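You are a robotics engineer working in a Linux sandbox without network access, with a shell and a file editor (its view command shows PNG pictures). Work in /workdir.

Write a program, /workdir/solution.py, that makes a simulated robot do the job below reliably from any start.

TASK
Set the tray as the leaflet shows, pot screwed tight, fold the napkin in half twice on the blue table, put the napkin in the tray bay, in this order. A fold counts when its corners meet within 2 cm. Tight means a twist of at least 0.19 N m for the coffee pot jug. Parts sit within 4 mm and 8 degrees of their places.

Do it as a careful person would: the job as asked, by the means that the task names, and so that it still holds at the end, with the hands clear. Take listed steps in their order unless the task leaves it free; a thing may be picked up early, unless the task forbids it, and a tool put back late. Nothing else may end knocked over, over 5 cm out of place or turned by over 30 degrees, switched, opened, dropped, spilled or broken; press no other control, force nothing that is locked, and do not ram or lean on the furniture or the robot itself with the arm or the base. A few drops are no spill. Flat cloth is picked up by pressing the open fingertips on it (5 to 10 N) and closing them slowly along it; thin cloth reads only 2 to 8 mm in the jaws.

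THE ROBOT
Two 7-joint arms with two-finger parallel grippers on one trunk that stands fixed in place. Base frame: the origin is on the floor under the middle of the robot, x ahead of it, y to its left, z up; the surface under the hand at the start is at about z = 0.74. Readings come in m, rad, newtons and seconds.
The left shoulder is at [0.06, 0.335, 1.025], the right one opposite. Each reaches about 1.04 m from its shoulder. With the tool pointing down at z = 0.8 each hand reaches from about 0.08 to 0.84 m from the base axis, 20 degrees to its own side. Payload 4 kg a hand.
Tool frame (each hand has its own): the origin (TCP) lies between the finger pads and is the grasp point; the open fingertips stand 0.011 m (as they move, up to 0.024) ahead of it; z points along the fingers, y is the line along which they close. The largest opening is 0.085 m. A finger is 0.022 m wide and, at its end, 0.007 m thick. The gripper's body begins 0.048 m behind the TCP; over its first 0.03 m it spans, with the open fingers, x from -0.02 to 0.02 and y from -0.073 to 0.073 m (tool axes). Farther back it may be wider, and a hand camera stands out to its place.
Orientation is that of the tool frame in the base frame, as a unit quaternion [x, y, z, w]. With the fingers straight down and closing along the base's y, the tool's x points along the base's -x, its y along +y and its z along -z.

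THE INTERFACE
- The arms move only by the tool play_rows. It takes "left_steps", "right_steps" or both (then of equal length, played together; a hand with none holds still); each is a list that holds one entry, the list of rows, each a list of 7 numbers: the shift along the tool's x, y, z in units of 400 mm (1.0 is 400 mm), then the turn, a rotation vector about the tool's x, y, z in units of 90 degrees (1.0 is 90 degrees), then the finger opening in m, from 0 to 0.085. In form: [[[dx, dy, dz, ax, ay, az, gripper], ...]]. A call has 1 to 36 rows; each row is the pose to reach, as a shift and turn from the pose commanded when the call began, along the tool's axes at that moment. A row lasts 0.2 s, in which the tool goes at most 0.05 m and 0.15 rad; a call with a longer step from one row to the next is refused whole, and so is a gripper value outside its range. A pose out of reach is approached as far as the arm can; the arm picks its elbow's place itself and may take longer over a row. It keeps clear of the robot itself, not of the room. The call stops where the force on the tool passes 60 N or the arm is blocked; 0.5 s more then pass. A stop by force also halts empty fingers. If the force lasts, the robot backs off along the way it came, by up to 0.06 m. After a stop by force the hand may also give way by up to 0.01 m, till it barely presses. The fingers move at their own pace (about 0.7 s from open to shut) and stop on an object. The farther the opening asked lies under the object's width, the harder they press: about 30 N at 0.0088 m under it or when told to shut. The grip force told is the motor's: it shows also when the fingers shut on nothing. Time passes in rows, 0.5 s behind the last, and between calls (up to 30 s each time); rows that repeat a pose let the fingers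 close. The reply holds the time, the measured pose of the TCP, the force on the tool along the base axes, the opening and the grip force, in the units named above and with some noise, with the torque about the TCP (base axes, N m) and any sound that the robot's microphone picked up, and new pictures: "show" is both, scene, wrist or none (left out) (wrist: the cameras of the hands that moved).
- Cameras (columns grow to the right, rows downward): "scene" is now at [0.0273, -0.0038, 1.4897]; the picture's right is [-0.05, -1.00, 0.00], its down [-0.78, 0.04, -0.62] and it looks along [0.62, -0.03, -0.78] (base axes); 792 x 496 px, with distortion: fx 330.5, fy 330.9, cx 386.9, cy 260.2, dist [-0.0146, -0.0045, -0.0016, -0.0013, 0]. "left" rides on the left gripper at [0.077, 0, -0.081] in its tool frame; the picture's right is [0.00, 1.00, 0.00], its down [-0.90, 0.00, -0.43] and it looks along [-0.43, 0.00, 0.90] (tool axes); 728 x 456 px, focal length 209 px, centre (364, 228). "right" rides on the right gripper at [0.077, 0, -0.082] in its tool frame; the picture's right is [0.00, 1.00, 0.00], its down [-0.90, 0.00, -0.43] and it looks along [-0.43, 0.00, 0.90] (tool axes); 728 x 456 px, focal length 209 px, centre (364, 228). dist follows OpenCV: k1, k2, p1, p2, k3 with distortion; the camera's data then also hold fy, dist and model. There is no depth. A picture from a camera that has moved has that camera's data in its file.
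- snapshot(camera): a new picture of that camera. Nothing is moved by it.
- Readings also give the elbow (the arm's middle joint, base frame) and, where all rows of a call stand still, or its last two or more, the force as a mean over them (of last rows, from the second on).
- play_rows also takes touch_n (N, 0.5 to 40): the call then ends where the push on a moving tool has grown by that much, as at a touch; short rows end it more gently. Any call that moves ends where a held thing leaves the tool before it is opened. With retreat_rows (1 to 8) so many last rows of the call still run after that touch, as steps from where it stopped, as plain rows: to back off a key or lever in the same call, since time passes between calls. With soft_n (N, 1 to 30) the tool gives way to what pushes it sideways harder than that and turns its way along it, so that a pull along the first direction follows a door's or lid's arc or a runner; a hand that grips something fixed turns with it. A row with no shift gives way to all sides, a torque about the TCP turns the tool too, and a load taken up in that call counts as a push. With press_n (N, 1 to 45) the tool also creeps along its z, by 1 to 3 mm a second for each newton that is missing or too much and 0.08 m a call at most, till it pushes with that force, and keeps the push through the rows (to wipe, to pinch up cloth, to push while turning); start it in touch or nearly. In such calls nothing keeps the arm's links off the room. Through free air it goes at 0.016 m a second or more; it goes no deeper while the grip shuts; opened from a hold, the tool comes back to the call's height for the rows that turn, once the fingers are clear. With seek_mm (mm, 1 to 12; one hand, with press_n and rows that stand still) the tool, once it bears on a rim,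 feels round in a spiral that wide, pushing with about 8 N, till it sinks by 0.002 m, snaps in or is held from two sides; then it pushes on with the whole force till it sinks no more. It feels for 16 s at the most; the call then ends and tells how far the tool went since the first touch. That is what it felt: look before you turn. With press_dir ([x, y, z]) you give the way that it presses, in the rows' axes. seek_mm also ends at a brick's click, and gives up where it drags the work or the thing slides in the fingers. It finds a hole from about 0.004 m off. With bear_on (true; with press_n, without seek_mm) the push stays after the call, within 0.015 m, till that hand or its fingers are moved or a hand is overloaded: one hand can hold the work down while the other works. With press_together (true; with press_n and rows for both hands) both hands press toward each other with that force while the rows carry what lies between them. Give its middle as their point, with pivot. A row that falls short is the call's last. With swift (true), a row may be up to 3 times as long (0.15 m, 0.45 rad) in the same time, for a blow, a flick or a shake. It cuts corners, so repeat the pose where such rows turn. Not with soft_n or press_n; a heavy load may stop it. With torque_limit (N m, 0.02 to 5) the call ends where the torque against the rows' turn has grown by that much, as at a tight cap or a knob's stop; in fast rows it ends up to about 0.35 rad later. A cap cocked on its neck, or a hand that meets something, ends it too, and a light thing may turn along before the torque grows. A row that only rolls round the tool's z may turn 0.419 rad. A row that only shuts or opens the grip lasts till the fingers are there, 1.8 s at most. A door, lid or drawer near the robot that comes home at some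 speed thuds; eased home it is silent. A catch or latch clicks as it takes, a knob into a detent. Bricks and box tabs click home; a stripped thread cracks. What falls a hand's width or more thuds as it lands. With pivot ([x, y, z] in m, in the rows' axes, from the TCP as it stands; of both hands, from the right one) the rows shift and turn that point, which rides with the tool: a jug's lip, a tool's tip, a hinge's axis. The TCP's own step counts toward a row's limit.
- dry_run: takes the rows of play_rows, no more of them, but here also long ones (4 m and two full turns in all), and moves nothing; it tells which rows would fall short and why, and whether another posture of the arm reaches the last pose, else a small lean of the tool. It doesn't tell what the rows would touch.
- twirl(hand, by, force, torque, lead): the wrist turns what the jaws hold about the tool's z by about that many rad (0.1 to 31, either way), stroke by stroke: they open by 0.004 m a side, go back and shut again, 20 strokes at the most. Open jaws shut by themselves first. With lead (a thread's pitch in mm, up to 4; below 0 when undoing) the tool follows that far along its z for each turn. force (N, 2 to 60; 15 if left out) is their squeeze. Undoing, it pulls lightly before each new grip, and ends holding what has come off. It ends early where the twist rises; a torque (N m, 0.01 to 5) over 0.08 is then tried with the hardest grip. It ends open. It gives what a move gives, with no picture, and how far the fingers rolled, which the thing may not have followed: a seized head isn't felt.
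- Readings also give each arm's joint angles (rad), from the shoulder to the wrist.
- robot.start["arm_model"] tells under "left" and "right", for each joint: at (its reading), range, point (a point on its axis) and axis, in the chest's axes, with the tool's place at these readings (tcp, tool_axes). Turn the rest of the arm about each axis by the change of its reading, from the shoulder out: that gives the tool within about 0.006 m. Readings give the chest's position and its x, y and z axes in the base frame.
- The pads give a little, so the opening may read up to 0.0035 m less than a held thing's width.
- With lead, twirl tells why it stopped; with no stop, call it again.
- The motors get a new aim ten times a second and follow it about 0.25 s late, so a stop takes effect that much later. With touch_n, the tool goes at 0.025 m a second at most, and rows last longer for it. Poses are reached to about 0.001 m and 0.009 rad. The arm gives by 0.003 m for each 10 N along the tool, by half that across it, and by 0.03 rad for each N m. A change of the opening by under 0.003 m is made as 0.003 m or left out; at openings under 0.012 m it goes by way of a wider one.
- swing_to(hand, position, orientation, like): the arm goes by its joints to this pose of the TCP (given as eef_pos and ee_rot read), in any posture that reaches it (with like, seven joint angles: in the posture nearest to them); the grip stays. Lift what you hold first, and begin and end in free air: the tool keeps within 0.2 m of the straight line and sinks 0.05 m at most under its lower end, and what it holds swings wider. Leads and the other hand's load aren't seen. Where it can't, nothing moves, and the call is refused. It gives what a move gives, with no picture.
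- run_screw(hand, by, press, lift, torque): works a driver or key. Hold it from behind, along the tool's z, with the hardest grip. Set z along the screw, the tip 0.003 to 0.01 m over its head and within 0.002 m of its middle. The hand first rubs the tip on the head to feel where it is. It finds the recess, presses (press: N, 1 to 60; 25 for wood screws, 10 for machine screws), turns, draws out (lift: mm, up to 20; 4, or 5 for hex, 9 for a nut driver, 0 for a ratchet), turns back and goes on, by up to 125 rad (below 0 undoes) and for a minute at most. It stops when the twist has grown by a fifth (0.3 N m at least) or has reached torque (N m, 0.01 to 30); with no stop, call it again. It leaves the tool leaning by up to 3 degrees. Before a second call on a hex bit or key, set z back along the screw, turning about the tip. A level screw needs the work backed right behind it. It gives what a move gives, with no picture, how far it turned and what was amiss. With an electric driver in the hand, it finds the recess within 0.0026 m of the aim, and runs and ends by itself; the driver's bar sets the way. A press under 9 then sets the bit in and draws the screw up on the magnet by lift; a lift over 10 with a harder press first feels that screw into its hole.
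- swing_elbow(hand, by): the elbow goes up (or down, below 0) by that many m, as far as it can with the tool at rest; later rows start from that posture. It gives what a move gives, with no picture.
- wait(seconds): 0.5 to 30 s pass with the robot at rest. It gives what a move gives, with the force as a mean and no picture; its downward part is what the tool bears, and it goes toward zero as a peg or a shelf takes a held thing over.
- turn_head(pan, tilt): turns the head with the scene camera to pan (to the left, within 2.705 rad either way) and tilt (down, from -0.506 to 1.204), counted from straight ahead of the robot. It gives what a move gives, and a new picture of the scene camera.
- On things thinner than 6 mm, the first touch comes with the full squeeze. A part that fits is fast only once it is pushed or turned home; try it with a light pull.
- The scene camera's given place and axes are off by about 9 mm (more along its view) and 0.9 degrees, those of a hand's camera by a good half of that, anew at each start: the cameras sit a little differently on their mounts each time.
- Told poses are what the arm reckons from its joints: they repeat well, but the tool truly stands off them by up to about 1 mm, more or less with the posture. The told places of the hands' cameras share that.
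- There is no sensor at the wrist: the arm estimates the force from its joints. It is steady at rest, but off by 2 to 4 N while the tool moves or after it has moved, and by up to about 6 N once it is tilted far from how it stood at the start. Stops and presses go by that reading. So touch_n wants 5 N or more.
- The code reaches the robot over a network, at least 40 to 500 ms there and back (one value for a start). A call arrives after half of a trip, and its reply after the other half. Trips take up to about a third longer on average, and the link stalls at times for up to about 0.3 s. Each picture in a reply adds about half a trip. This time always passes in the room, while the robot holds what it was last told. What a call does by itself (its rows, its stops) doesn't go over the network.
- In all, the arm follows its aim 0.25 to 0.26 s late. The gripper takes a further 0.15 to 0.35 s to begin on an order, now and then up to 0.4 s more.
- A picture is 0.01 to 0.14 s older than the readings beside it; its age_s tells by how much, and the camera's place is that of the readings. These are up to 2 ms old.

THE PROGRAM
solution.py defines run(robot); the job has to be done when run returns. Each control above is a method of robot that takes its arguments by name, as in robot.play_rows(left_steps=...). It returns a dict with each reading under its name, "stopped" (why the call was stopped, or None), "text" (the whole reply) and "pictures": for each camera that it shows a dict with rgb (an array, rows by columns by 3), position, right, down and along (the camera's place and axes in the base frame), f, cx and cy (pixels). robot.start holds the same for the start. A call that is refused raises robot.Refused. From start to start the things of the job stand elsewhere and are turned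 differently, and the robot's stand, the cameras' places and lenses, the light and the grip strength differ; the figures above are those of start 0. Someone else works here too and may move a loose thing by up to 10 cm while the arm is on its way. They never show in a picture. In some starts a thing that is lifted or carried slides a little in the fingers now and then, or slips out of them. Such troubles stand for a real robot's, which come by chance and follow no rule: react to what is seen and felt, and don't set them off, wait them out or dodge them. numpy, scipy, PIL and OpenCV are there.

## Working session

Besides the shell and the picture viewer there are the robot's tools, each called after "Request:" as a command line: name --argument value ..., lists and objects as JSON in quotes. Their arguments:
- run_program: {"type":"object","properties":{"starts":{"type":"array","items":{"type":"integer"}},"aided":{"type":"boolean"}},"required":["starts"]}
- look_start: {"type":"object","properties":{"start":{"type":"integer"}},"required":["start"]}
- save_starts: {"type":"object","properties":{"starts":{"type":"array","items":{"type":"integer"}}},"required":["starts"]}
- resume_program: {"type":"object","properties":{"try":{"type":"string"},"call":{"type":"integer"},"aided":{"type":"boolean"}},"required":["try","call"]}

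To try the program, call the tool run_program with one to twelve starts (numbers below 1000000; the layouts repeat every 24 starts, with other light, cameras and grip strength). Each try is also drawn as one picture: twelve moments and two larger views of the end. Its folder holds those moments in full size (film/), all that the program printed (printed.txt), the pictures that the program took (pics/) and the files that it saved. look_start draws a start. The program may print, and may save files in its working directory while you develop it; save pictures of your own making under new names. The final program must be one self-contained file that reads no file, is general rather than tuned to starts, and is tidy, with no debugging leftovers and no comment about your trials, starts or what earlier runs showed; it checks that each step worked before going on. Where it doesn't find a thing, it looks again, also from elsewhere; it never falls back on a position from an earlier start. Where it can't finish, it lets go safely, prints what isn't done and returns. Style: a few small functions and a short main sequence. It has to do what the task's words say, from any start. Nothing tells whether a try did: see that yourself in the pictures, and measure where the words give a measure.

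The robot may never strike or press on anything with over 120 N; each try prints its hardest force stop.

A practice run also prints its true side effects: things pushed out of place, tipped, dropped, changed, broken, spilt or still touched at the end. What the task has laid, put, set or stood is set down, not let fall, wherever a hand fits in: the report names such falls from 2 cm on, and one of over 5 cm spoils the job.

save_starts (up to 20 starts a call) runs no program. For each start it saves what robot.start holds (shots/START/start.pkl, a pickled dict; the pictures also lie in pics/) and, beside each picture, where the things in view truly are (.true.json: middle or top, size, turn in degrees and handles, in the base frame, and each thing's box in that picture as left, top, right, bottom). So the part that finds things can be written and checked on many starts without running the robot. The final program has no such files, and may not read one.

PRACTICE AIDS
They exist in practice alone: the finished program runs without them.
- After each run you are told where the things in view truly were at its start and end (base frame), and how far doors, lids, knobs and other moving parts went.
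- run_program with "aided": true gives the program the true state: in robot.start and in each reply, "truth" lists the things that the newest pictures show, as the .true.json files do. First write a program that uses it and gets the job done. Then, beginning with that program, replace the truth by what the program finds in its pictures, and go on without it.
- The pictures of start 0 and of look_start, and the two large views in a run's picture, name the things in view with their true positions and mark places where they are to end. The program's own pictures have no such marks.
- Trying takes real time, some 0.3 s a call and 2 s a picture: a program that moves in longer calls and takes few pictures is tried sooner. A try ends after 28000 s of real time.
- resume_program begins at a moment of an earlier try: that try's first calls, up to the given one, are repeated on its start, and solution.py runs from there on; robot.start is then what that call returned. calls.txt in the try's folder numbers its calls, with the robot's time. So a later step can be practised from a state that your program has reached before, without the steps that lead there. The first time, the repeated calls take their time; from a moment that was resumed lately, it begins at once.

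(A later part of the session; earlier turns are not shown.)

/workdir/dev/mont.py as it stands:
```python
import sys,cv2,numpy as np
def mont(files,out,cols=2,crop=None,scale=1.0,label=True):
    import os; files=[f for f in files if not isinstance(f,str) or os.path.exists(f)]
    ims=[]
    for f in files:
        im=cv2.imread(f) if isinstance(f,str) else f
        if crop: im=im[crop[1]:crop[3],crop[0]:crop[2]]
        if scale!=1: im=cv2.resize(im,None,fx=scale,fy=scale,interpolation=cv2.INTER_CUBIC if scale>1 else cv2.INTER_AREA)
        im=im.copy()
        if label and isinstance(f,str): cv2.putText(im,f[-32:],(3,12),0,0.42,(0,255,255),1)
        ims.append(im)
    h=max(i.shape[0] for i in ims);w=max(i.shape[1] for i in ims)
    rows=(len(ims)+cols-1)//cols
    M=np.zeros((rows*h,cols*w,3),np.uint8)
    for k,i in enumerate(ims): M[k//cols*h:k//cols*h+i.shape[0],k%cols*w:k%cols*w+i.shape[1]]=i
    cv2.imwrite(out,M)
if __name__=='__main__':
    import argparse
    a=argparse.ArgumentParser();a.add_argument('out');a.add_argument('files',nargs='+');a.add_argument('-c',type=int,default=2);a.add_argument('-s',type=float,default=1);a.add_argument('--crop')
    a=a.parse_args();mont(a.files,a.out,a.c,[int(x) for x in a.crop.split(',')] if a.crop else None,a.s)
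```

```bash
cd /workdir
for r in 044 045 046 047 049 051 053 054 055 059 064; do echo "== $r $(ls -d runs/${r}_* 2>/dev/null | wc -l)"; f=$(ls runs/${r}_*/solution.py 2>/dev/null | head -1); [ -n "$f" ] && grep -h "mirrored(left.tip\|mirrored(right.tip\|rise = np.interp" $f | cut -c1-150; for d in runs/${r}_*; do [ -f $d/log.txt ] && grep -h " square S=\| bay S=" $d/log.txt | sed -E 's/^[0-9]+ (square|bay) S=([0-9]+).*/\2/' | tr '\n' '/' ; echo -n " "; done; echo; done; grep -h "mirrored(left.tip\|mirrored(right.tip\|rise = np.interp" release_052.py release_058.py release_070.py; tail -60 runs/082_start2063/calls.txt | cut -c1-150; ls runs/082_start2063/pics | tail -30
```

```text
== 044 6
    rise = np.interp(rows, marks, [0, 0.04, 0.075, 0.095, 0.095, 0.02, 0])
    flip({left: (mirrored(left.tip, V['lx'], V['ly'], 0.756), frame(across, -0.25 * ahead)),
          right: (mirrored(right.tip, V['rx'], V['ry'], V['rz']), frame(toward(heading + np.pi / 2), 0.6 * toward(heading)))})
15/11/148/148/ 16/16/15/15/ 14/8/11/11/ 20/13/13/13/ 14/14/14/14/ 26/22/30/35/ 
== 045 8
    rise = np.interp(rows, marks, [0, 0.04, 0.075, 0.095, 0.095, 0.02, 0])
    flip({left: (mirrored(left.tip, V['lx'], V['ly'], 0.756), frame(across, -0.25 * ahead)),
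          right: (mirrored(right.tip, V['rx'], V['ry'], V['rz']), frame(toward(heading + np.pi / 2), 0.6 * toward(heading)))})
12/13/13/13/ 14/18/13/13/ 14/14/13/13/ 20/18/15/15/ 11/13/16/16/ 20/20/27/34/ 17/15/17/17/ 11/12/19/19/ 
== 046 8
    rise = np.interp(rows, marks, [0, 0.04, 0.075, 0.095, 0.095, 0.02, 0])
    flip({left: (mirrored(left.tip, 0.001, 0.006, 0.756), frame(across, -0.25 * ahead)),
          right: (mirrored(right.tip, 0.006, 0.001, 0.754), frame(toward(heading + np.pi / 2), 0.6 * toward(heading)))})
21/15/ 14/12/ 13/11/ 17/15/  20/16/ 20/22/ 21/15/ 
== 047 8
    rise = np.interp(rows, marks, [0, 0.04, 0.075, 0.095, 0.095, 0.02, 0])
    flip({left: (mirrored(left.tip, 0.001, 0.005, 0.756), frame(across, -0.25 * ahead)),
          right: (mirrored(right.tip, 0.005, -0.001, 0.754), frame(toward(heading + np.pi / 2), 0.6 * toward(heading)))})
12/11/ 15/17/ 17/15/ 128/281/ 15/11/ 11/11/ 10/12/ 20/14/ 
== 049 8
    rise = np.interp(rows, marks, [0, 0.04, 0.075, 0.095, 0.095, 0.02, 0])
    flip({left: (mirrored(left.tip, 0.001, 0.005, 0.756), frame(across, -0.25 * ahead)),
          right: (mirrored(right.tip, 0.005, -0.001, 0.754), frame(toward(heading + np.pi / 2), 0.6 * toward(heading)))})
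16/11/ 15/13/ 13/10/ 15/13/ 15/10/ 19/16/ 19/16/ 15/16/ 
== 051 8
    rise = np.interp(rows, marks, [0, 0.04, 0.075, 0.095, 0.095, 0.02, 0])
    flip({left: (mirrored(left.tip, 0.001, 0.005, 0.756), frame(across, -0.25 * ahead)),
          right: (mirrored(right.tip, 0.005, -0.001, 0.754), frame(toward(heading + np.pi / 2), 0.6 * toward(heading)))})
15/13/ 11/13/ 14/10/ 19/11/ 12/9/ 17/16/ 21/16/ 15/16/ 
== 053 1
    rise = np.interp(rows, marks, [0, 0.04, 0.075, 0.095, 0.095, 0.02, 0])
    flip({left: (mirrored(left.tip, -0.001, 0.005, 0.016), frame(across, -0.25 * ahead)),
          right: (mirrored(right.tip, 0.003, -0.001, 0.014), sideways(heading, 1))})
19/11/ 
== 054 1
 
== 055 1
 
== 059 8
    rise = np.interp(rows, marks, [0, 0.04, 0.075, 0.095, 0.095, 0.02, 0])
    flip({left: (mirrored(left.tip, -0.001, 0.005, 0.016), frame(across, -0.25 * ahead)),
          right: (mirrored(right.tip, 0.003, -0.001, 0.014), sideways(heading, 1))})
14/12/ 14/18/ 13/11/ 14/10/ 22/26/ 17/14/ 17/15/ 15/18/ 
== 064 8
    rise = np.interp(rows, marks, [0, 0.04, 0.075, 0.095, 0.095, 0.02, 0])
    flip({left: (mirrored(left.tip, 0.001, 0.005, 0.016), frame(across, -0.25 * ahead)),
          right: (mirrored(right.tip, 0.005, -0.001, 0.014), sideways(heading, 1))})
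15/14/ 15/16/ 11/16/ 15/18/ 16/11/ 24/21/ 17/17/ 19/12/ 
    rise = np.interp(rows, marks, [0, 0.04, 0.075, 0.095, 0.095, 0.02, 0])
    flip({left: (mirrored(left.tip, -0.001, 0.005, 0.016), frame(across, -0.25 * ahead)),
          right: (mirrored(right.tip, 0.003, -0.001, 0.014), sideways(heading, 1))})
    rise = np.interp(rows, marks, [0, 0.04, 0.075, 0.095, 0.095, 0.02, 0])
    flip({left: (mirrored(left.tip, -0.001, 0.005, 0.016), frame(across, -0.25 * ahead)),
          right: (mirrored(right.tip, 0.003, -0.001, 0.014), sideways(heading, 1))})
    rise = np.interp(rows, marks, [0, 0.04, 0.075, 0.095, 0.095, 0.02, 0])
    flip({left: (mirrored(left.tip, 0.001, 0.005, 0.016), frame(across, -0.25 * ahead)),
          right: (mirrored(right.tip, 0.005, -0.001, 0.014), sideways(heading, 1))})
219 427.8 s play_rows
220 429.2 s play_rows
221 433.0 s play_rows
222 433.1 s snapshot
223 436.1 s play_rows
224 436.3 s snapshot
225 438.9 s play_rows
226 439.0 s snapshot
227 457.4 s play_rows
228 458.7 s play_rows
229 460.4 s play_rows
230 461.8 s play_rows
231 465.6 s play_rows
232 465.7 s snapshot
233 468.7 s play_rows
234 468.9 s snapshot
235 471.4 s play_rows
236 471.6 s snapshot
237 489.5 s play_rows
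238 490.8 s play_rows
239 492.4 s play_rows
240 493.9 s play_rows
241 497.6 s play_rows
242 497.8 s snapshot
243 500.8 s play_rows
244 500.9 s snapshot
245 503.5 s play_rows
246 503.6 s snapshot
247 522.2 s play_rows
248 523.4 s play_rows
249 525.0 s play_rows
250 526.5 s play_rows
251 530.2 s play_rows
252 530.4 s snapshot
253 533.4 s play_rows
254 533.5 s snapshot
255 536.1 s play_rows
256 536.2 s snapshot
257 554.6 s play_rows
258 555.8 s play_rows
259 557.5 s play_rows
260 558.9 s play_rows
261 562.7 s play_rows
262 562.8 s snapshot
263 565.8 s play_rows
264 566.0 s snapshot
265 568.5 s play_rows
266 568.7 s snapshot
267 587.7 s play_rows
268 588.9 s play_rows
269 590.7 s play_rows
270 592.2 s play_rows
271 595.9 s play_rows
272 596.0 s snapshot
273 599.0 s play_rows
274 599.2 s snapshot
275 601.8 s play_rows
276 601.9 s snapshot
277 617.1 s play_rows
278 618.5 s play_rows
271_right.json
271_right.png
273_right.json
273_right.png
275_right.json
275_right.png
282_right.json
282_right.png
284_right.json
284_right.png
286_right.json
286_right.png
293_right.json
293_right.png
295_right.json
295_right.png
297_right.json
297_right.png
304_right.json
304_right.png
306_right.json
306_right.png
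308_right.json
308_right.png
315_right.json
315_right.png
317_right.json
317_right.png
319_right.json
319_right.png
```

View /workdir/runs/082_start2063/film.png

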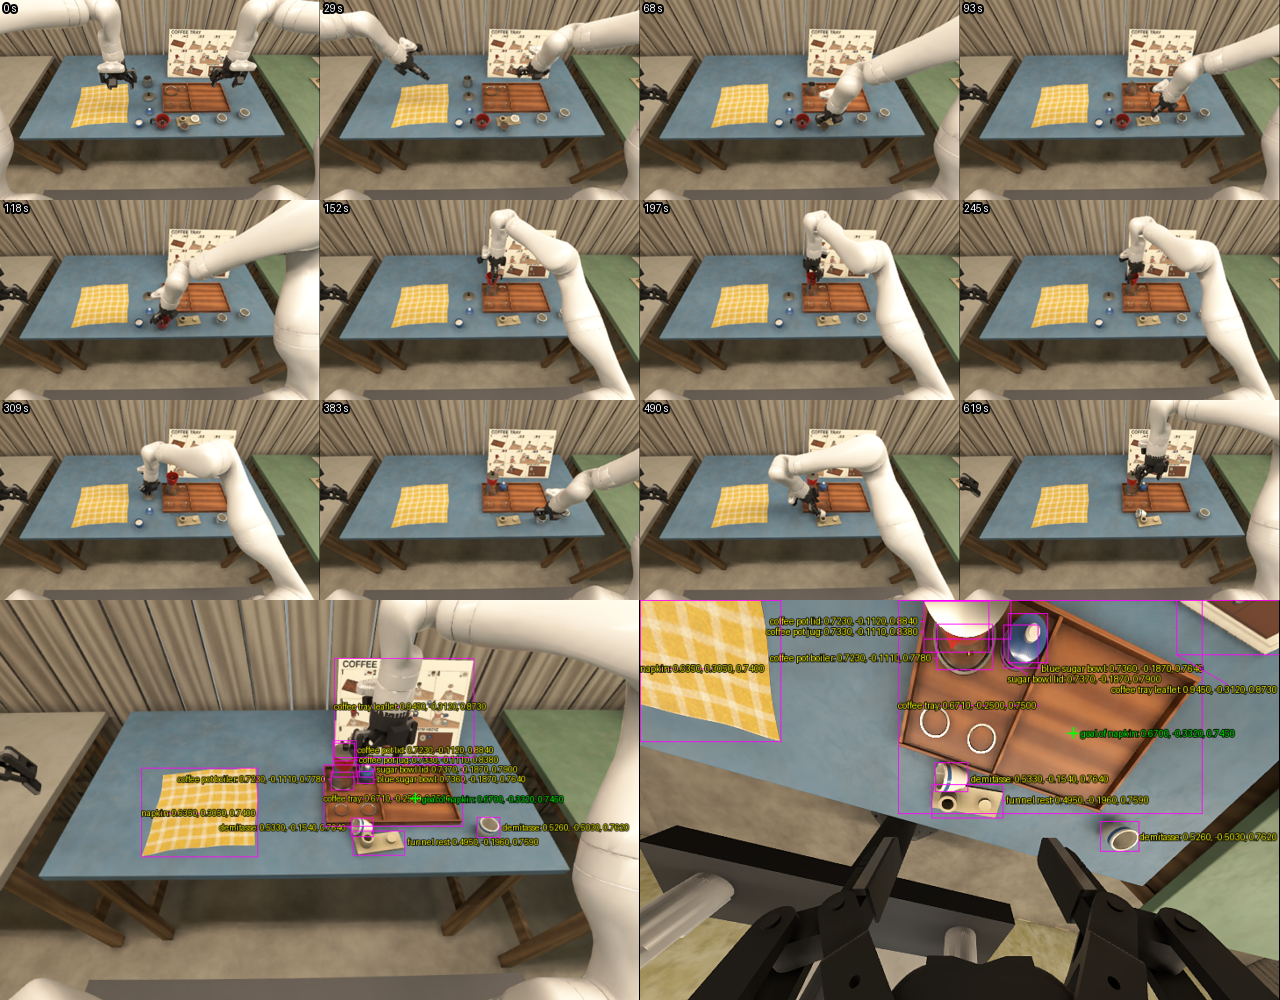

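```bash
cd /workdir; cat src/f_tray.py src/c_plan.py
```

```text
# ---------------------------------------------------------------- setting the tray

def take_hold(arm, part, p, R):
    """Lowers the open hand to its grip pose, shuts it and lifts a little. True if the part has come along."""
    kind = part.kind
    arm.go(p + 0.02 * UP, R, step=0.015)
    arm.go(p, R, step=0.006, touch_n=8)
    if norm(arm.p - p) > 0.005:
        return False
    arm.go(grip=kind.width - kind.squeeze)
    log('grip', kind.name, 'R', R[:, 2], 'w', arm.width - kind.width, arm.holds)
    if not (arm.holds and arm.grip + 0.0008 < arm.width < kind.width + 0.004):
        return False
    arm.load = part
    part.foot = part.foot - arm.R[:, 1] * (arm.R[:, 1] @ (part.foot - arm.p))
    return arm.go(arm.p + 0.006 * UP) and arm.holds


def pick_up(arm, table, part, goal):
    """Grips the part where it is seen just before, lower after each miss. Returns the axes for setting it down."""
    kind, opening = part.kind, min(OPEN, part.kind.width + 0.02)
    for deeper in (0, 0.002, 0.003, 0.004, 0.002, 0):
        lean, heading, put_heading = plan_grips(arm, part, goal, table.posts(part))
        p, R = grip_pose(kind, part.foot, heading, lean, part.tilt)
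        travel(arm, p + 0.05 * UP, R, opening, table.posts())
        if norm(arm.p - p - 0.05 * UP) + 0.1 * norm(turn_between(arm.R, R)) > 0.02:
            arm.unwind()
        elif part.tilt.any() or table.find(arm, part):
            if take_hold(arm, part, *grip_pose(kind, part.foot - deeper * UP, heading, lean, part.tilt)):
                return facing(put_heading, lean)
            release(arm, opening)
            table.search(arm, part)
    raise Failed(f"the {kind.name} could not be gripped")


def release(arm, opening):
    """Opens the fingers and draws them up."""
    arm.load = None
    move({arm: [(arm.p, arm.R, opening), (arm.p + 0.05 * UP, arm.R, opening)]}, step=0.02)


def pose_for(arm, foot, R):
    """The tool's pose, near the axes R, at which its load stands upright with its foot at this place."""
    R = turn(-tilt_of(R @ arm.R.T @ turn(arm.load.tilt) @ UP)) @ R
    return foot + R @ arm.R.T @ (arm.p - arm.load.foot), R


def put_down(arm, table, part, seat, R):
    """Carries the held part over its seat, sees how it lies in the fingers and lowers it till it rests."""
    for attempt in range(6):
        arrived = travel(arm, *pose_for(arm, seat() + 0.018 * UP, R), arm.grip, table.posts(part))
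        if not arm.holds:
            return
        if not (arrived and table.find_held(arm, part) and norm(part.tilt) < 0.03) and attempt < 5:
            continue
        p, R = pose_for(arm, seat(), arm.R)
        arm.go(level(p, arm.p[2]), R)
        if arm.go(p + 0.009 * UP, R, step=0.005, touch_n=8):
            arm.go(p - 0.005 * UP, R, step=0.0025, touch_n=6)
        log('down', part.kind.name, 'high', arm.p[2] - p[2], 'F', arm.force, arm.holds)
        if not arm.holds or arm.p[2] - p[2] < (0.012 if part.kind.name == "funnel" else 0.003) or attempt >= 2:
            return


def set_part(arm, table, part, seat):
    """Brings a part to its seat, a function that gives the place of its foot, and checks that it sits there."""
    kind = part.kind
    for _ in range(7):
        put_down(arm, table, part, seat, pick_up(arm, table, part, seat()))
        slipped = not arm.holds
        release(arm, min(OPEN, kind.width + 0.012))
        if slipped:
            part.foot = level(part.foot, seat()[2])
            table.search(arm, part)
        else:
            part.foot, part.tilt = seat(), np.zeros(3)
            table.find(arm, part, 0.005, 0.008)
        log('off', kind.name, part.foot - seat())
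        if norm((part.foot - seat()) * [1, 1, 0.6]) < 0.0035 and norm(part.tilt) < 0.1:
            part.foot = level((part.foot + seat()) / 2, seat()[2])
            return
    raise Failed(f"the {kind.name} is not in its place")


def stroke_range(arm, jug):
    """The least lean at which the hand can sweep about a right angle around the jug, and the ends of that sweep."""
    ahead = bearing(jug.foot - arm.shoulder)
    for lean in np.arange(0, 0.75, 0.05):
        sweep = 0.0
        while sweep < 1.2 and all(arm.reaches(p + 0.025 * UP, R) for p, R in (
                grip_pose(jug.kind, jug.foot, ahead + side * (sweep + 0.05), lean) for side in (1, -1))):
            sweep += 0.05
        if sweep > 0.85:
            return lean, ahead - sweep, ahead + sweep
    raise Failed("the pot is out of reach")


def stroke(arm, jug, angle, sink=0.0, press=0):
    """Grips the jug between its handle and spout and turns it clockwise by as much of the angle as one sweep gives.

    It sinks by `sink` for each radian, or is gripped deep and pressed down with `press` newtons.
    Returns the angle made and the twist that was felt at its end.
    """
    def at(heading, rise, grip):
        return (*grip_pose(jug.kind, jug.foot + rise * UP, heading, lean), grip)

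    lean, least, most = stroke_range(arm, jug)
    heading = next(h for h in np.linspace(most, least, 50) if clear_of_handle(h, jug.handle))
    angle = min(angle, heading - least)
    move({arm: [at(heading, 0.025, OPEN), at(heading, -0.022 if press else 0, OPEN)]}, step=0.03)
    arm.go(grip=0.0 if press else jug.kind.width - jug.kind.squeeze)
    options = dict(press_n=press, press_dir=(-UP @ arm.R).tolist()) if press else {}
    if press:
        arm.go(**options)
    rise, twist = arm.p[2] - at(heading, 0, 0)[0][2], arm.torque[2]
    steps = line(0, angle, 1 + int(angle / (0.06 if press else 0.125)))
    move({arm: [at(heading - step, rise - sink * step, arm.grip) for step in steps]}, **options)
    angle, twist = wrap(heading - bearing(arm.R[:, 0])), arm.torque[2] - twist
    log('stroke', lean, heading, angle, 'w', arm.width, 'F', arm.force, 'T', arm.torque, twist, 'rise', rise)
    jug.handle, jug.foot = jug.handle - angle, jug.foot - sink * angle * UP
    arm.go(grip=OPEN)
    for rise in (0.015, 0.025):
        arm.go(*at(heading - angle, rise, OPEN), step=0.03)
    return angle, twist


def spin_jug(arm, jug, angle, sink=0.0):
    """Turns the jug clockwise by the whole angle, stroke by stroke."""
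    for _ in range(16):
        if angle > 0.03:
            angle -= stroke(arm, jug, angle, sink)[0]


def reach_over(arm, table, jug, direction):
    """Brings the open hand just above the jug, with its camera as far to that side as it goes."""
    lean, least, most = stroke_range(arm, jug)
    pose = grip_pose(jug.kind, jug.foot + 0.03 * UP, np.clip(direction, least, most), lean)
    if norm((arm.p - jug.foot)[:2]) > 0.03 or arm.wrist_flipped:
        travel(arm, *pose, OPEN, table.posts())
    arm.go(*pose, OPEN)


def screw_jug(arm, table, jug, boiler):
    """Runs the jug down its thread, then tightens it while pressing the pot down, so that the boiler holds."""
    reach_over(arm, table, jug, bearing(arm.R[:, 0]))
    spin_jug(arm, jug, 12.2, sink=0.0005)
    firm_strokes = 0
    for _ in range(8):
        table.fit_part([View(arm)], jug, 0.003, 0.003)
        jug.foot = level((jug.foot + table.ring(0)) / 2, boiler.foot[2] + 0.057)
        firm_strokes += stroke(arm, jug, 0.8, press=18)[1] > 0.28
        if firm_strokes == 3:
            return
    raise Failed("the jug is not tight")


def point_handle(arm, table, jug, direction, within):
    """Turns the whole pot till its handle points that way; only clockwise, which cannot loosen the jug."""
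    for _ in range(6):
        reach_over(arm, table, jug, direction)
        fit_handle([View(arm)], jug)
        if abs(wrap(direction - jug.handle)) < within:
            return
        spin_jug(arm, jug, (jug.handle - direction) % (2 * np.pi))
    raise Failed("the pot's handle does not point as the leaflet shows")


def set_pot(arm, table):
    """Builds the coffee pot in the big ring, in the leaflet's order."""
    boiler, funnel, gasket, jug, lid = table.parts[:5]
    set_part(arm, table, boiler, lambda: table.ring(0))
    set_part(arm, table, funnel, lambda: boiler.foot + 0.018 * UP)
    set_part(arm, table, gasket, lambda: boiler.foot + 0.0635 * UP)
    set_part(arm, table, jug, lambda: boiler.foot + 0.062 * UP)
    screw_jug(arm, table, jug, boiler)
    point_handle(arm, table, jug, table.heading, 0.4)
    set_part(arm, table, lid, lambda: jug.foot + 0.064 * UP)


def set_china(arm, table):
    """Sets the sugar bowl and the cups; only then may the pot's handle point over the bowl."""
    jug, _, bowl, lid, cup, other_cup = table.parts[3:]
    set_part(arm, table, bowl, lambda: table.ring(1))
    set_part(arm, table, lid, lambda: bowl.foot + 0.029 * UP)
    set_part(arm, table, cup, lambda: table.ring(2))
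    set_part(arm, table, other_cup, lambda: table.ring(3))
    point_handle(arm, table, jug, table.heading - np.pi / 2, 0.07)


# ---------------------------------------------------------------- planning

def hand_boxes(opening):
    """Boxes (least and most x, y, z in the tool frame) that fill one half of the gripper, its camera and the wrist."""
    pad, tip = opening * 500, tip_reach(opening) * 1000
    return np.array([(-11, 11, pad, pad + 7, tip - 6, tip), (-11, 11, pad, pad + 13, tip - 37, tip - 6),
                     (-17, 17, pad, pad + 32, -48, tip - 37), (-20, 20, 0, pad / 3 + 61, -78, -48),
                     (-55, 92, 0, 25, -110, -78), (-38, 38, 0, 60, -110, -78),
                     (-45, 85, 0, 45, -180, -150)]).reshape(-1, 3, 2) / 1000


@functools.lru_cache
def hand_points(opening):
    """Points that fill the gripper, its camera and the wrist, in the tool frame."""
    grids = [np.meshgrid(*(np.linspace(a, b, 2 + int((b - a) / 0.016)) for a, b in box)) for box in hand_boxes(opening)]
    half = np.concatenate([np.reshape(grid, (3, -1)).T for grid in grids])
    return np.concatenate([half, half * [1, -1, 1]])


def clearances(points, posts):
    """The least gap between each point and upright posts (x, y, radius, top), up to 0.012."""
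    across = distance.cdist(points[:, :2], posts[:, :2]) - posts[:, 2]
    return np.maximum(across, points[:, None, 2] - posts[:, 3]).min(1, initial=0.012)


def grip_pose(kind, foot, heading, lean, tilt=(0, 0, 0)):
    """The tool's pose when it holds a part whose foot is at `foot`; heading and lean count as if that stood upright."""
    R = turn(tilt) @ facing(heading, lean)
    height = kind.low + 0.008 * np.cos(lean) + 0.011 * np.sin(lean)
    return foot + turn(tilt) @ (height * UP) - R[:, 2] * (tip_reach(kind.width) - 0.008), R


def rate_grip(arm, p, R, opening, posts):
    """How good a grip is: in reach also when raised, clear of other things, level and not far from straight ahead."""
    points, aside = p + hand_points(min(OPEN, opening)) @ R.T, abs(wrap(bearing(R[:, 0]) - bearing(p - arm.shoulder)))
    if not (arm.reaches(p, R) and arm.reaches(p + 0.05 * UP, R)) or points[:, 2].min() < TABLE:
        return -1.0
    awkward = 0.002 * aside + 0.02 * (abs(bearing(R[:, 0])) > 1.93) + 0.1 * abs(R[2, 1])
    return clearances(points, posts).min() - awkward


def clear_of_handle(heading, handle):
    """Whether jaws that close across the heading miss the jug's handle and spout."""
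    return handle is None or abs(wrap(handle - heading, np.pi)) < 0.9


def plan_grips(arm, part, goal, posts):
    """The lean, and the headings for picking up and for setting down, that leave the most room."""
    plans, kind = [], part.kind
    for lean in np.arange(max(kind.lean, norm(part.tilt) - 0.6), 1.35, 0.1):
        pick = max((rate_grip(arm, *grip_pose(kind, part.foot, h, lean, part.tilt), kind.width + 0.02, posts), h)
                   for h in HEADINGS if clear_of_handle(h, part.handle))
        put = max((rate_grip(arm, *grip_pose(kind, goal, h, lean), kind.width + 0.012, posts), h) for h in HEADINGS)
        plans.append((pick[0] + put[0] + min(pick[0], put[0]) - 0.015 * lean, lean, pick[1], put[1]))
    if not plans or max(plans)[0] < -0.5:
        raise Failed(f"the {kind.name} lies so that it cannot be gripped")
    return max(plans)[1:]


def lowest_clear(points, posts, gap):
    """How far points must be raised to pass the table and the posts by `gap`."""
    posts = posts[norm(posts[:, :2] - points[:, :2].mean(0)) < 0.25]
    over = distance.cdist(points[:, :2], posts[:, :2]) < posts[:, 2] + 0.011
    return (np.where(over, posts[:, 3], TABLE).max(1, initial=TABLE) - points[:, 2]).max() + gap


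def travel(arm, p, R, grip, posts):
    """Takes the hand to a pose, clear of the posts. A load goes low and slowly, and stays above what is under it."""
    if arm.wrist_flipped and not arm.load:
        arm.unwind()
    body, gap, step = hand_points(max(arm.width, grip)), 0.035, 0.04
    if arm.load:
        rim = arm.load.kind.radius * toward(np.arange(12) * np.pi / 6)
        rims = arm.load.foot + np.r_[rim, rim + arm.load.kind.height * UP] @ turn(-arm.load.tilt)
        body, gap, step = np.r_[body, (rims - arm.p) @ arm.R], 0.012, 0.025
    spin, across = turn_between(arm.R, R), toward(bearing(p - arm.p) + np.pi / 2)
    shares = np.linspace(0, 1, 3 + int(max(norm(p - arm.p) / (0.7 * step), norm(spin) / 0.12)))
    axes, ways = [turn(spin * share) @ arm.R for share in shares], []
    for bow in (0, 0.05, -0.05, 0.1, -0.1, 0.16, -0.16):
        for wave in (0, 0.04, -0.04):
            aside = bow * np.sin(np.pi * shares) + wave * np.sin(2 * np.pi * shares)
            track = arm.p + np.outer(shares, p - arm.p) + np.outer(aside, across)
            track[:, 0] = np.maximum(track[:, 0], min(arm.p[0], p[0], 0.55))
            need = np.array([lowest_clear(level(q) + body @ S.T, posts, gap) for q, S in zip(track, axes)])
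            keep = [0, -1] if arm.load else slice(None)
            need[keep] = np.maximum(need[keep], track[keep, 2])
            need = ndimage.maximum_filter1d(need, 3)
            track[:, 2] = (need - 1.5 * norm(track[:, None, :2] - track[:, :2])).max(1)
            cost = track[:, 2].mean() + 0.2 * norm(np.diff(track, axis=0)).sum()
            ways.append((cost + sum(not arm.reaches(q, S) for q, S in zip(track, axes)), track))
    poses = [(q, S, grip) for q, S in zip(min(ways, key=lambda way: way[0])[1], axes)]
    return move({arm: poses if arm.load else poses + [(p, R, grip)]}, step=step)
```

```bash
cd /workdir; sed -n 190,232p runs/082_start2063/calls.txt | tr '\n' ';'; ls runs/082_start2063/pics/*.png | tail -30 | xargs -n1 basename | tr '\n' ' '; rm -f v/m.png; python dev/mont.py v/m.png $(ls runs/082_start2063/pics/*.png | tail -24 | head -9) -c 3 -s 0.7; cat src/e_table.py | sed -n 1,400p
```

```text
190 358.9 s play_rows;191 359.0 s snapshot;192 360.4 s play_rows;193 361.9 s play_rows;194 363.4 s play_rows;195 364.2 s play_rows;196 369.8 s play_rows;197 369.9 s snapshot;198 371.2 s play_rows;199 372.2 s play_rows;200 374.4 s play_rows;201 376.3 s play_rows;202 376.4 s snapshot;203 381.6 s play_rows;204 381.7 s snapshot;205 382.9 s play_rows;206 384.4 s play_rows;207 390.1 s play_rows;208 390.9 s play_rows;209 394.9 s play_rows;210 396.6 s play_rows;211 398.9 s play_rows;212 399.0 s snapshot;213 402.0 s play_rows;214 402.2 s snapshot;215 404.8 s play_rows;216 404.9 s snapshot;217 425.0 s play_rows;218 426.1 s play_rows;219 427.8 s play_rows;220 429.2 s play_rows;221 433.0 s play_rows;222 433.1 s snapshot;223 436.1 s play_rows;224 436.3 s snapshot;225 438.9 s play_rows;226 439.0 s snapshot;227 457.4 s play_rows;228 458.7 s play_rows;229 460.4 s play_rows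;230 461.8 s play_rows;231 465.6 s play_rows;232 465.7 s snapshot;204_right.png 210_right.png 212_right.png 218_right.png 223_right.png 225_right.png 232_right.png 237_right.png 239_right.png 248_right.png 250_right.png 253_right.png 260_right.png 262_right.png 264_right.png 271_right.png 273_right.png 275_right.png 282_right.png 284_right.png 286_right.png 293_right.png 295_right.png 297_right.png 304_right.png 306_right.png 308_right.png 315_right.png 317_right.png 319_right.png # ---------------------------------------------------------------- what stands on the table

def tray_strokes():
    """Strokes along the tray's rings and rim, in its own axes."""
    rings = [circle_strokes([(inner, 5.7), (outer, 5.7)], 24) + [x / 1000, y / 1000, 0] for x, y, inner, outer in RINGS]
    rims = [strokes_along([(x, y, 14.5), (-x, y, 14.5), (-x, -y, 14.5), (x, -y, 14.5), (x, y, 14.5)], 14) / 1000
            for x, y in ((114.5, 194.5), (109.5, 188.5))]
    return np.concatenate(rings + rims)


def fit_handle(views, jug):
    """Sees where the jug's handle and spout point, favouring the bearing that they were thought to have."""
    sides = np.r_[strokes_along([(-35.5, 8.5, 70), (-46, 0, 70)], 6), strokes_along([(39, 5, 60), (60, 5, 60)], 8)]
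    known, before = jug.handle is not None, jug.handle or 0.0
    axes = turn(jug.tilt) @ turn(before * UP)
    _, spin, mark = fit(views, np.r_[sides, sides * [1, -1, 1]] / 1000, jug.foot, axes, (0, 0, 0, 0, 0, np.pi),
                        jug.kind.grey, doubt=1.5 * known)
    jug.handle = before + spin @ axes[:, 2]
    log('  handle', mark, np.degrees(wrap(before)), np.degrees(wrap(jug.handle)), [t['yaw'] for t in LAST['truth'] if 'jug' in t['name']])


def survey(left, right, offset):
    """Pictures of the whole table, the left and the right hand's by turns."""
    views = []
    for places in SURVEY:
        poses = {arm: [(place[:3] + offset, facing(*place[3:]), OPEN)] for arm, place in zip((left, right), places)}
        if views:
            move(poses)
        else:
            for arm, [(p, R, _)] in poses.items():
                arm.swing(p, R, POSTURE)
        views += [View(left), View(right)]
    return views


def look_around(arm, spot, posts, wide):
    """Pictures of a spot from three places above it."""
    heading, views = bearing(spot - arm.shoulder), []
    for way in ((-0.4, -1, 0), (-0.4, 1, 0), (0.6, 0, 0)):
        aim = level(spot, TABLE) + wide * turn(heading * UP) @ way
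        poses = [(aim - R @ [0.03, 0, 0.1 + wide], R) for R in (facing(heading, 0.1 * k) for k in range(7))]
        poses += [(poses[-1][0] - 0.02 * k * toward(heading), poses[-1][1]) for k in range(15)]
        travel(arm, *next((pose for pose in poses if arm.reaches(*pose)), poses[0]), OPEN, posts)
        views.append(View(arm))
    return views


class Table:
    """What is known of the things on the table."""

    def __init__(self, left, right):
        views = survey(left, right, 0)
        calibrate(views[::2])
        calibrate(views[1::2])
        if not self.take_stock(views):
            if not self.take_stock(views + survey(left, right, np.array([0.04, -0.04, -0.03]))):
                raise Failed("the tray, one of its parts or the napkin is not to be seen")

    def take_stock(self, views):
        """Finds the tray, the parts, the table's front edge and what is in the way. True if all are there."""
        cells = lattice(np.array([0.7, -0.05, TABLE]), (0.4, 0.75, 0), 0.003)[:, :, 0]
        tints = [view.tints(cells) for view in views]
        usual, bare = np.nanmedian(tints[1::2], 0), np.any([alike(seen, 0, 0.15) for seen in tints], 0)
        if not (self.find_tray(views[1::2], cells[largest_patch(alike(usual, TRAY_TINT, 0.2))])
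                and self.find_parts(views[1::2])):
            return False
        self.edge = np.median(cells[largest_patch(bare).argmax(0), 0, 0][abs(cells[0, :, 1] - 0.1) < 0.35]) - 0.003
        self.napkin = napkin_corners(views[::2], np.array([0.65, 0.28, 0]), 0.002)
        behind = (cells[..., 0] > self.tray[0] + 0.135) & (abs(cells[..., 1] - self.tray[1]) < 0.25)
        tall = ndimage.binary_opening(~bare & behind, np.ones((25, 25)))
        self.fixed = [(x, y, 0.01, 1.0) for x, y, _ in cells[::7, ::7][tall[::7, ::7]]]
        funnel, gasket = self.parts[1:3]
        stand = funnel.foot if funnel.foot[2] > TABLE + 0.01 else max(
            sightings(views[1::2], STAND, gasket.foot, (0.09, 0.09), STAND.stands),
            key=lambda seen: seen[0] - 10 * abs(norm((seen[1] - gasket.foot)[:2]) - 0.07))[1]
        self.stand = Part(STAND, level(stand, TABLE))
        self.fixed += [(*stand[:2], STAND.radius, TABLE + STAND.height), (*gasket.foot[:2], 0.015, gasket.foot[2])]
        return self.napkin is not None

    def find_tray(self, views, wood):
        """Fits the tray, either way round, to the wood-coloured cells. True if it suits the views."""
        if len(wood) < 3000:
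            return False
        middle, sides, angle = cv2.minAreaRect(np.float32(wood[:, :2]))
        heading = np.radians(angle) + (np.pi / 2 if sides[0] > sides[1] else 0)
        marks = []
        for self.heading in (heading, heading + np.pi):
            self.tray = level(middle, TRAY_FLOOR)
            marks.append((self.fit_tray(views, 0.012, 0.02), self.heading, self.tray))
        mark, self.heading, self.tray = max(marks, key=lambda seen: seen[0])
        return mark > 0.2

    def fit_tray(self, views, reach, swivel):
        axes = turn(self.heading * UP)
        place, spin, mark = fit(views, tray_strokes(), self.tray, axes, (reach, reach, 0, 0, 0, swivel))
        if mark > 0.15:
            self.tray, self.heading = place, self.heading + spin[2]
        return mark

    def find_parts(self, views):
        """Gives each wanted part the best sighting that is still free. True if all were found."""
        seen = [(mark, foot, kind) for kind in KINDS
                for mark, foot in sightings(views, kind, np.array([0.68, -0.2, 0]), (0.32, 0.58), kind.stands)]
        wanted, parts = KINDS + KINDS[-1:], []
        for mark, foot, kind in sorted(seen, key=lambda sighting: -sighting[0]):
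            if mark > 0.13 and kind in wanted and all(norm((foot - part.foot)[:2]) > 0.04 for part in parts):
                wanted.remove(kind)
                parts.append(Part(kind, foot))
                self.fit_part(views, parts[-1], 0.002, 0)
        self.parts = sorted(parts, key=lambda part: (KINDS.index(part.kind), -part.foot[1]))
        return not wanted

    def fit_part(self, views, part, reach, rise):
        """Sets an upright part's place right by the views. False if they do not show it near there."""
        kind, strokes = part.kind, circle_strokes(part.kind.circles)
        foot, _, mark = fit(views, strokes, part.foot, np.eye(3), (reach, reach, rise, 0, 0, 0), kind.grey, doubt=1)
        log('  fit', kind.name, mark)
        if mark < 0.2:
            return False
        part.foot = foot
        if kind.name == "jug":
            fit_handle(views, part)
        return True

    def find(self, arm, part, reach=0.008, rise=0):
        """Looks at the upright part from where the hand is, or else around. True if it was about where expected."""
        before = part.foot
        if self.fit_part([View(arm)], part, reach, rise):
            return norm(part.foot - before) < 0.012
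        self.search(arm, part)
        return False

    def search(self, arm, part):
        """Looks for the part, standing or fallen, around its last known place."""
        kind, spot, views = part.kind, part.foot, []
        others = [other for other in [*self.parts, self.stand] if other is not part]
        others = np.array([(*other.foot[:2], other.kind.radius, other.foot[2] + other.kind.height) for other in others])
        for wide in (0.1, 0.2):
            views += look_around(arm, spot, self.posts(), wide)
            standing = sorted(sightings(views, kind, spot, (wide + 0.04,) * 2, [*kind.stands, TRAY_FLOOR, spot[2]]),
                              key=lambda sighting: -sighting[0])
            poses, found = resting_poses(views, kind, spot, wide, [TABLE, TRAY_FLOOR, TABLE, TRAY_FLOOR, spot[2]]), []
            poses = np.r_[[[*(foot + heart(kind)), 0, 0, 0] for _, foot in standing[:4]],
                          poses[clearances(poses[:, :3], others) > -0.003]]
            while len(poses) and len(found) < 22:
                pose, mark = fit_pose(views, kind, poses[0])
                in_or_on_other = clearances(np.array([pose[:3], level(pose)]), others) < -0.003
                found.append((mark - 0.7 * norm((pose[:3] - spot)[:2]) - 0.12 * in_or_on_other.sum(), pose))
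                poses = poses[norm(poses[:, :3] - poses[0, :3]) + 0.02 * norm(poses[:, 3:] - poses[0, 3:]) > 0.016]
            mark, pose = max(found, key=lambda seen: seen[0])
            log('  search', kind.name, mark, pose)
            if mark > 0.4 - wide:
                part.tilt, part.handle = pose[3:] * (norm(pose[3:]) > 0.1), None
                part.foot = pose[:3] - turn(part.tilt) @ heart(kind)
                if kind.name == "jug":
                    fit_handle(views, part)
                return
        raise Failed(f"the {kind.name} is not to be seen")

    def find_held(self, arm, part):
        """Sees how the part lies in the fingers, and where the tray is. False if it is not there."""
        kind, views, axes = part.kind, [View(arm)], turn(bearing(arm.R[:, 0]) * UP)
        top, tipped = kind.height * UP, turn(part.tilt)
        strokes = (circle_strokes(kind.circles) - top) @ tipped.T @ axes
        upright, _, _ = fit(views, strokes, part.foot + tipped @ top - 0.006 * UP, axes, (0.008, 0.002, 0.013, 0, 0, 0),
                            kind.grey, doubt=0.5)
        place, spin, mark = fit(views, strokes, upright, axes, [0.0009] * 3 + [0.2, 0.3, 0], kind.grey, doubt=1)
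        if norm(spin) > 0.045:
            upright, tipped = place, turn(spin) @ tipped
        part.foot, part.tilt = upright - tipped @ top, tilt_of(tipped @ UP)
        self.fit_tray(views, 0.004, 0.002)
        log('  held', kind.name, mark, spin)
        return mark > 0.2

    def bay(self):
        return self.on_tray(0, -0.082)

    def ring(self, number):
        return self.on_tray(*RINGS[number, :2] / 1000)

    def on_tray(self, x, y):
        return self.tray + turn(self.heading * UP) @ [x, y, 0]

    def posts(self, but=None):
        """All that a hand must keep clear of, as upright posts (x, y, radius, top); but for one part and its stack."""
        walls = strokes_along([(112, 27), (112, 192), (-112, 192), (-112, 27), (112, 27), (112, -192), (-112, -192),
                               (-112, 27)], 8)[:, 0] / 1000
        posts = self.fixed + [(*self.on_tray(x, y)[:2], 0.012, TABLE + 0.02) for x, y in walls]
        for part in self.parts:
            if but is None or norm((part.foot - but.foot)[:2]) > 0.01:
                top = part.foot[2] + part.kind.height
                posts.append((*part.foot[:2], part.kind.radius, top))
                if part.handle is not None:
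                    posts += [(*(part.foot + r * toward(part.handle))[:2], 0.009, top) for r in (-0.038, 0.045, 0.058)]
        return np.array(posts)
```

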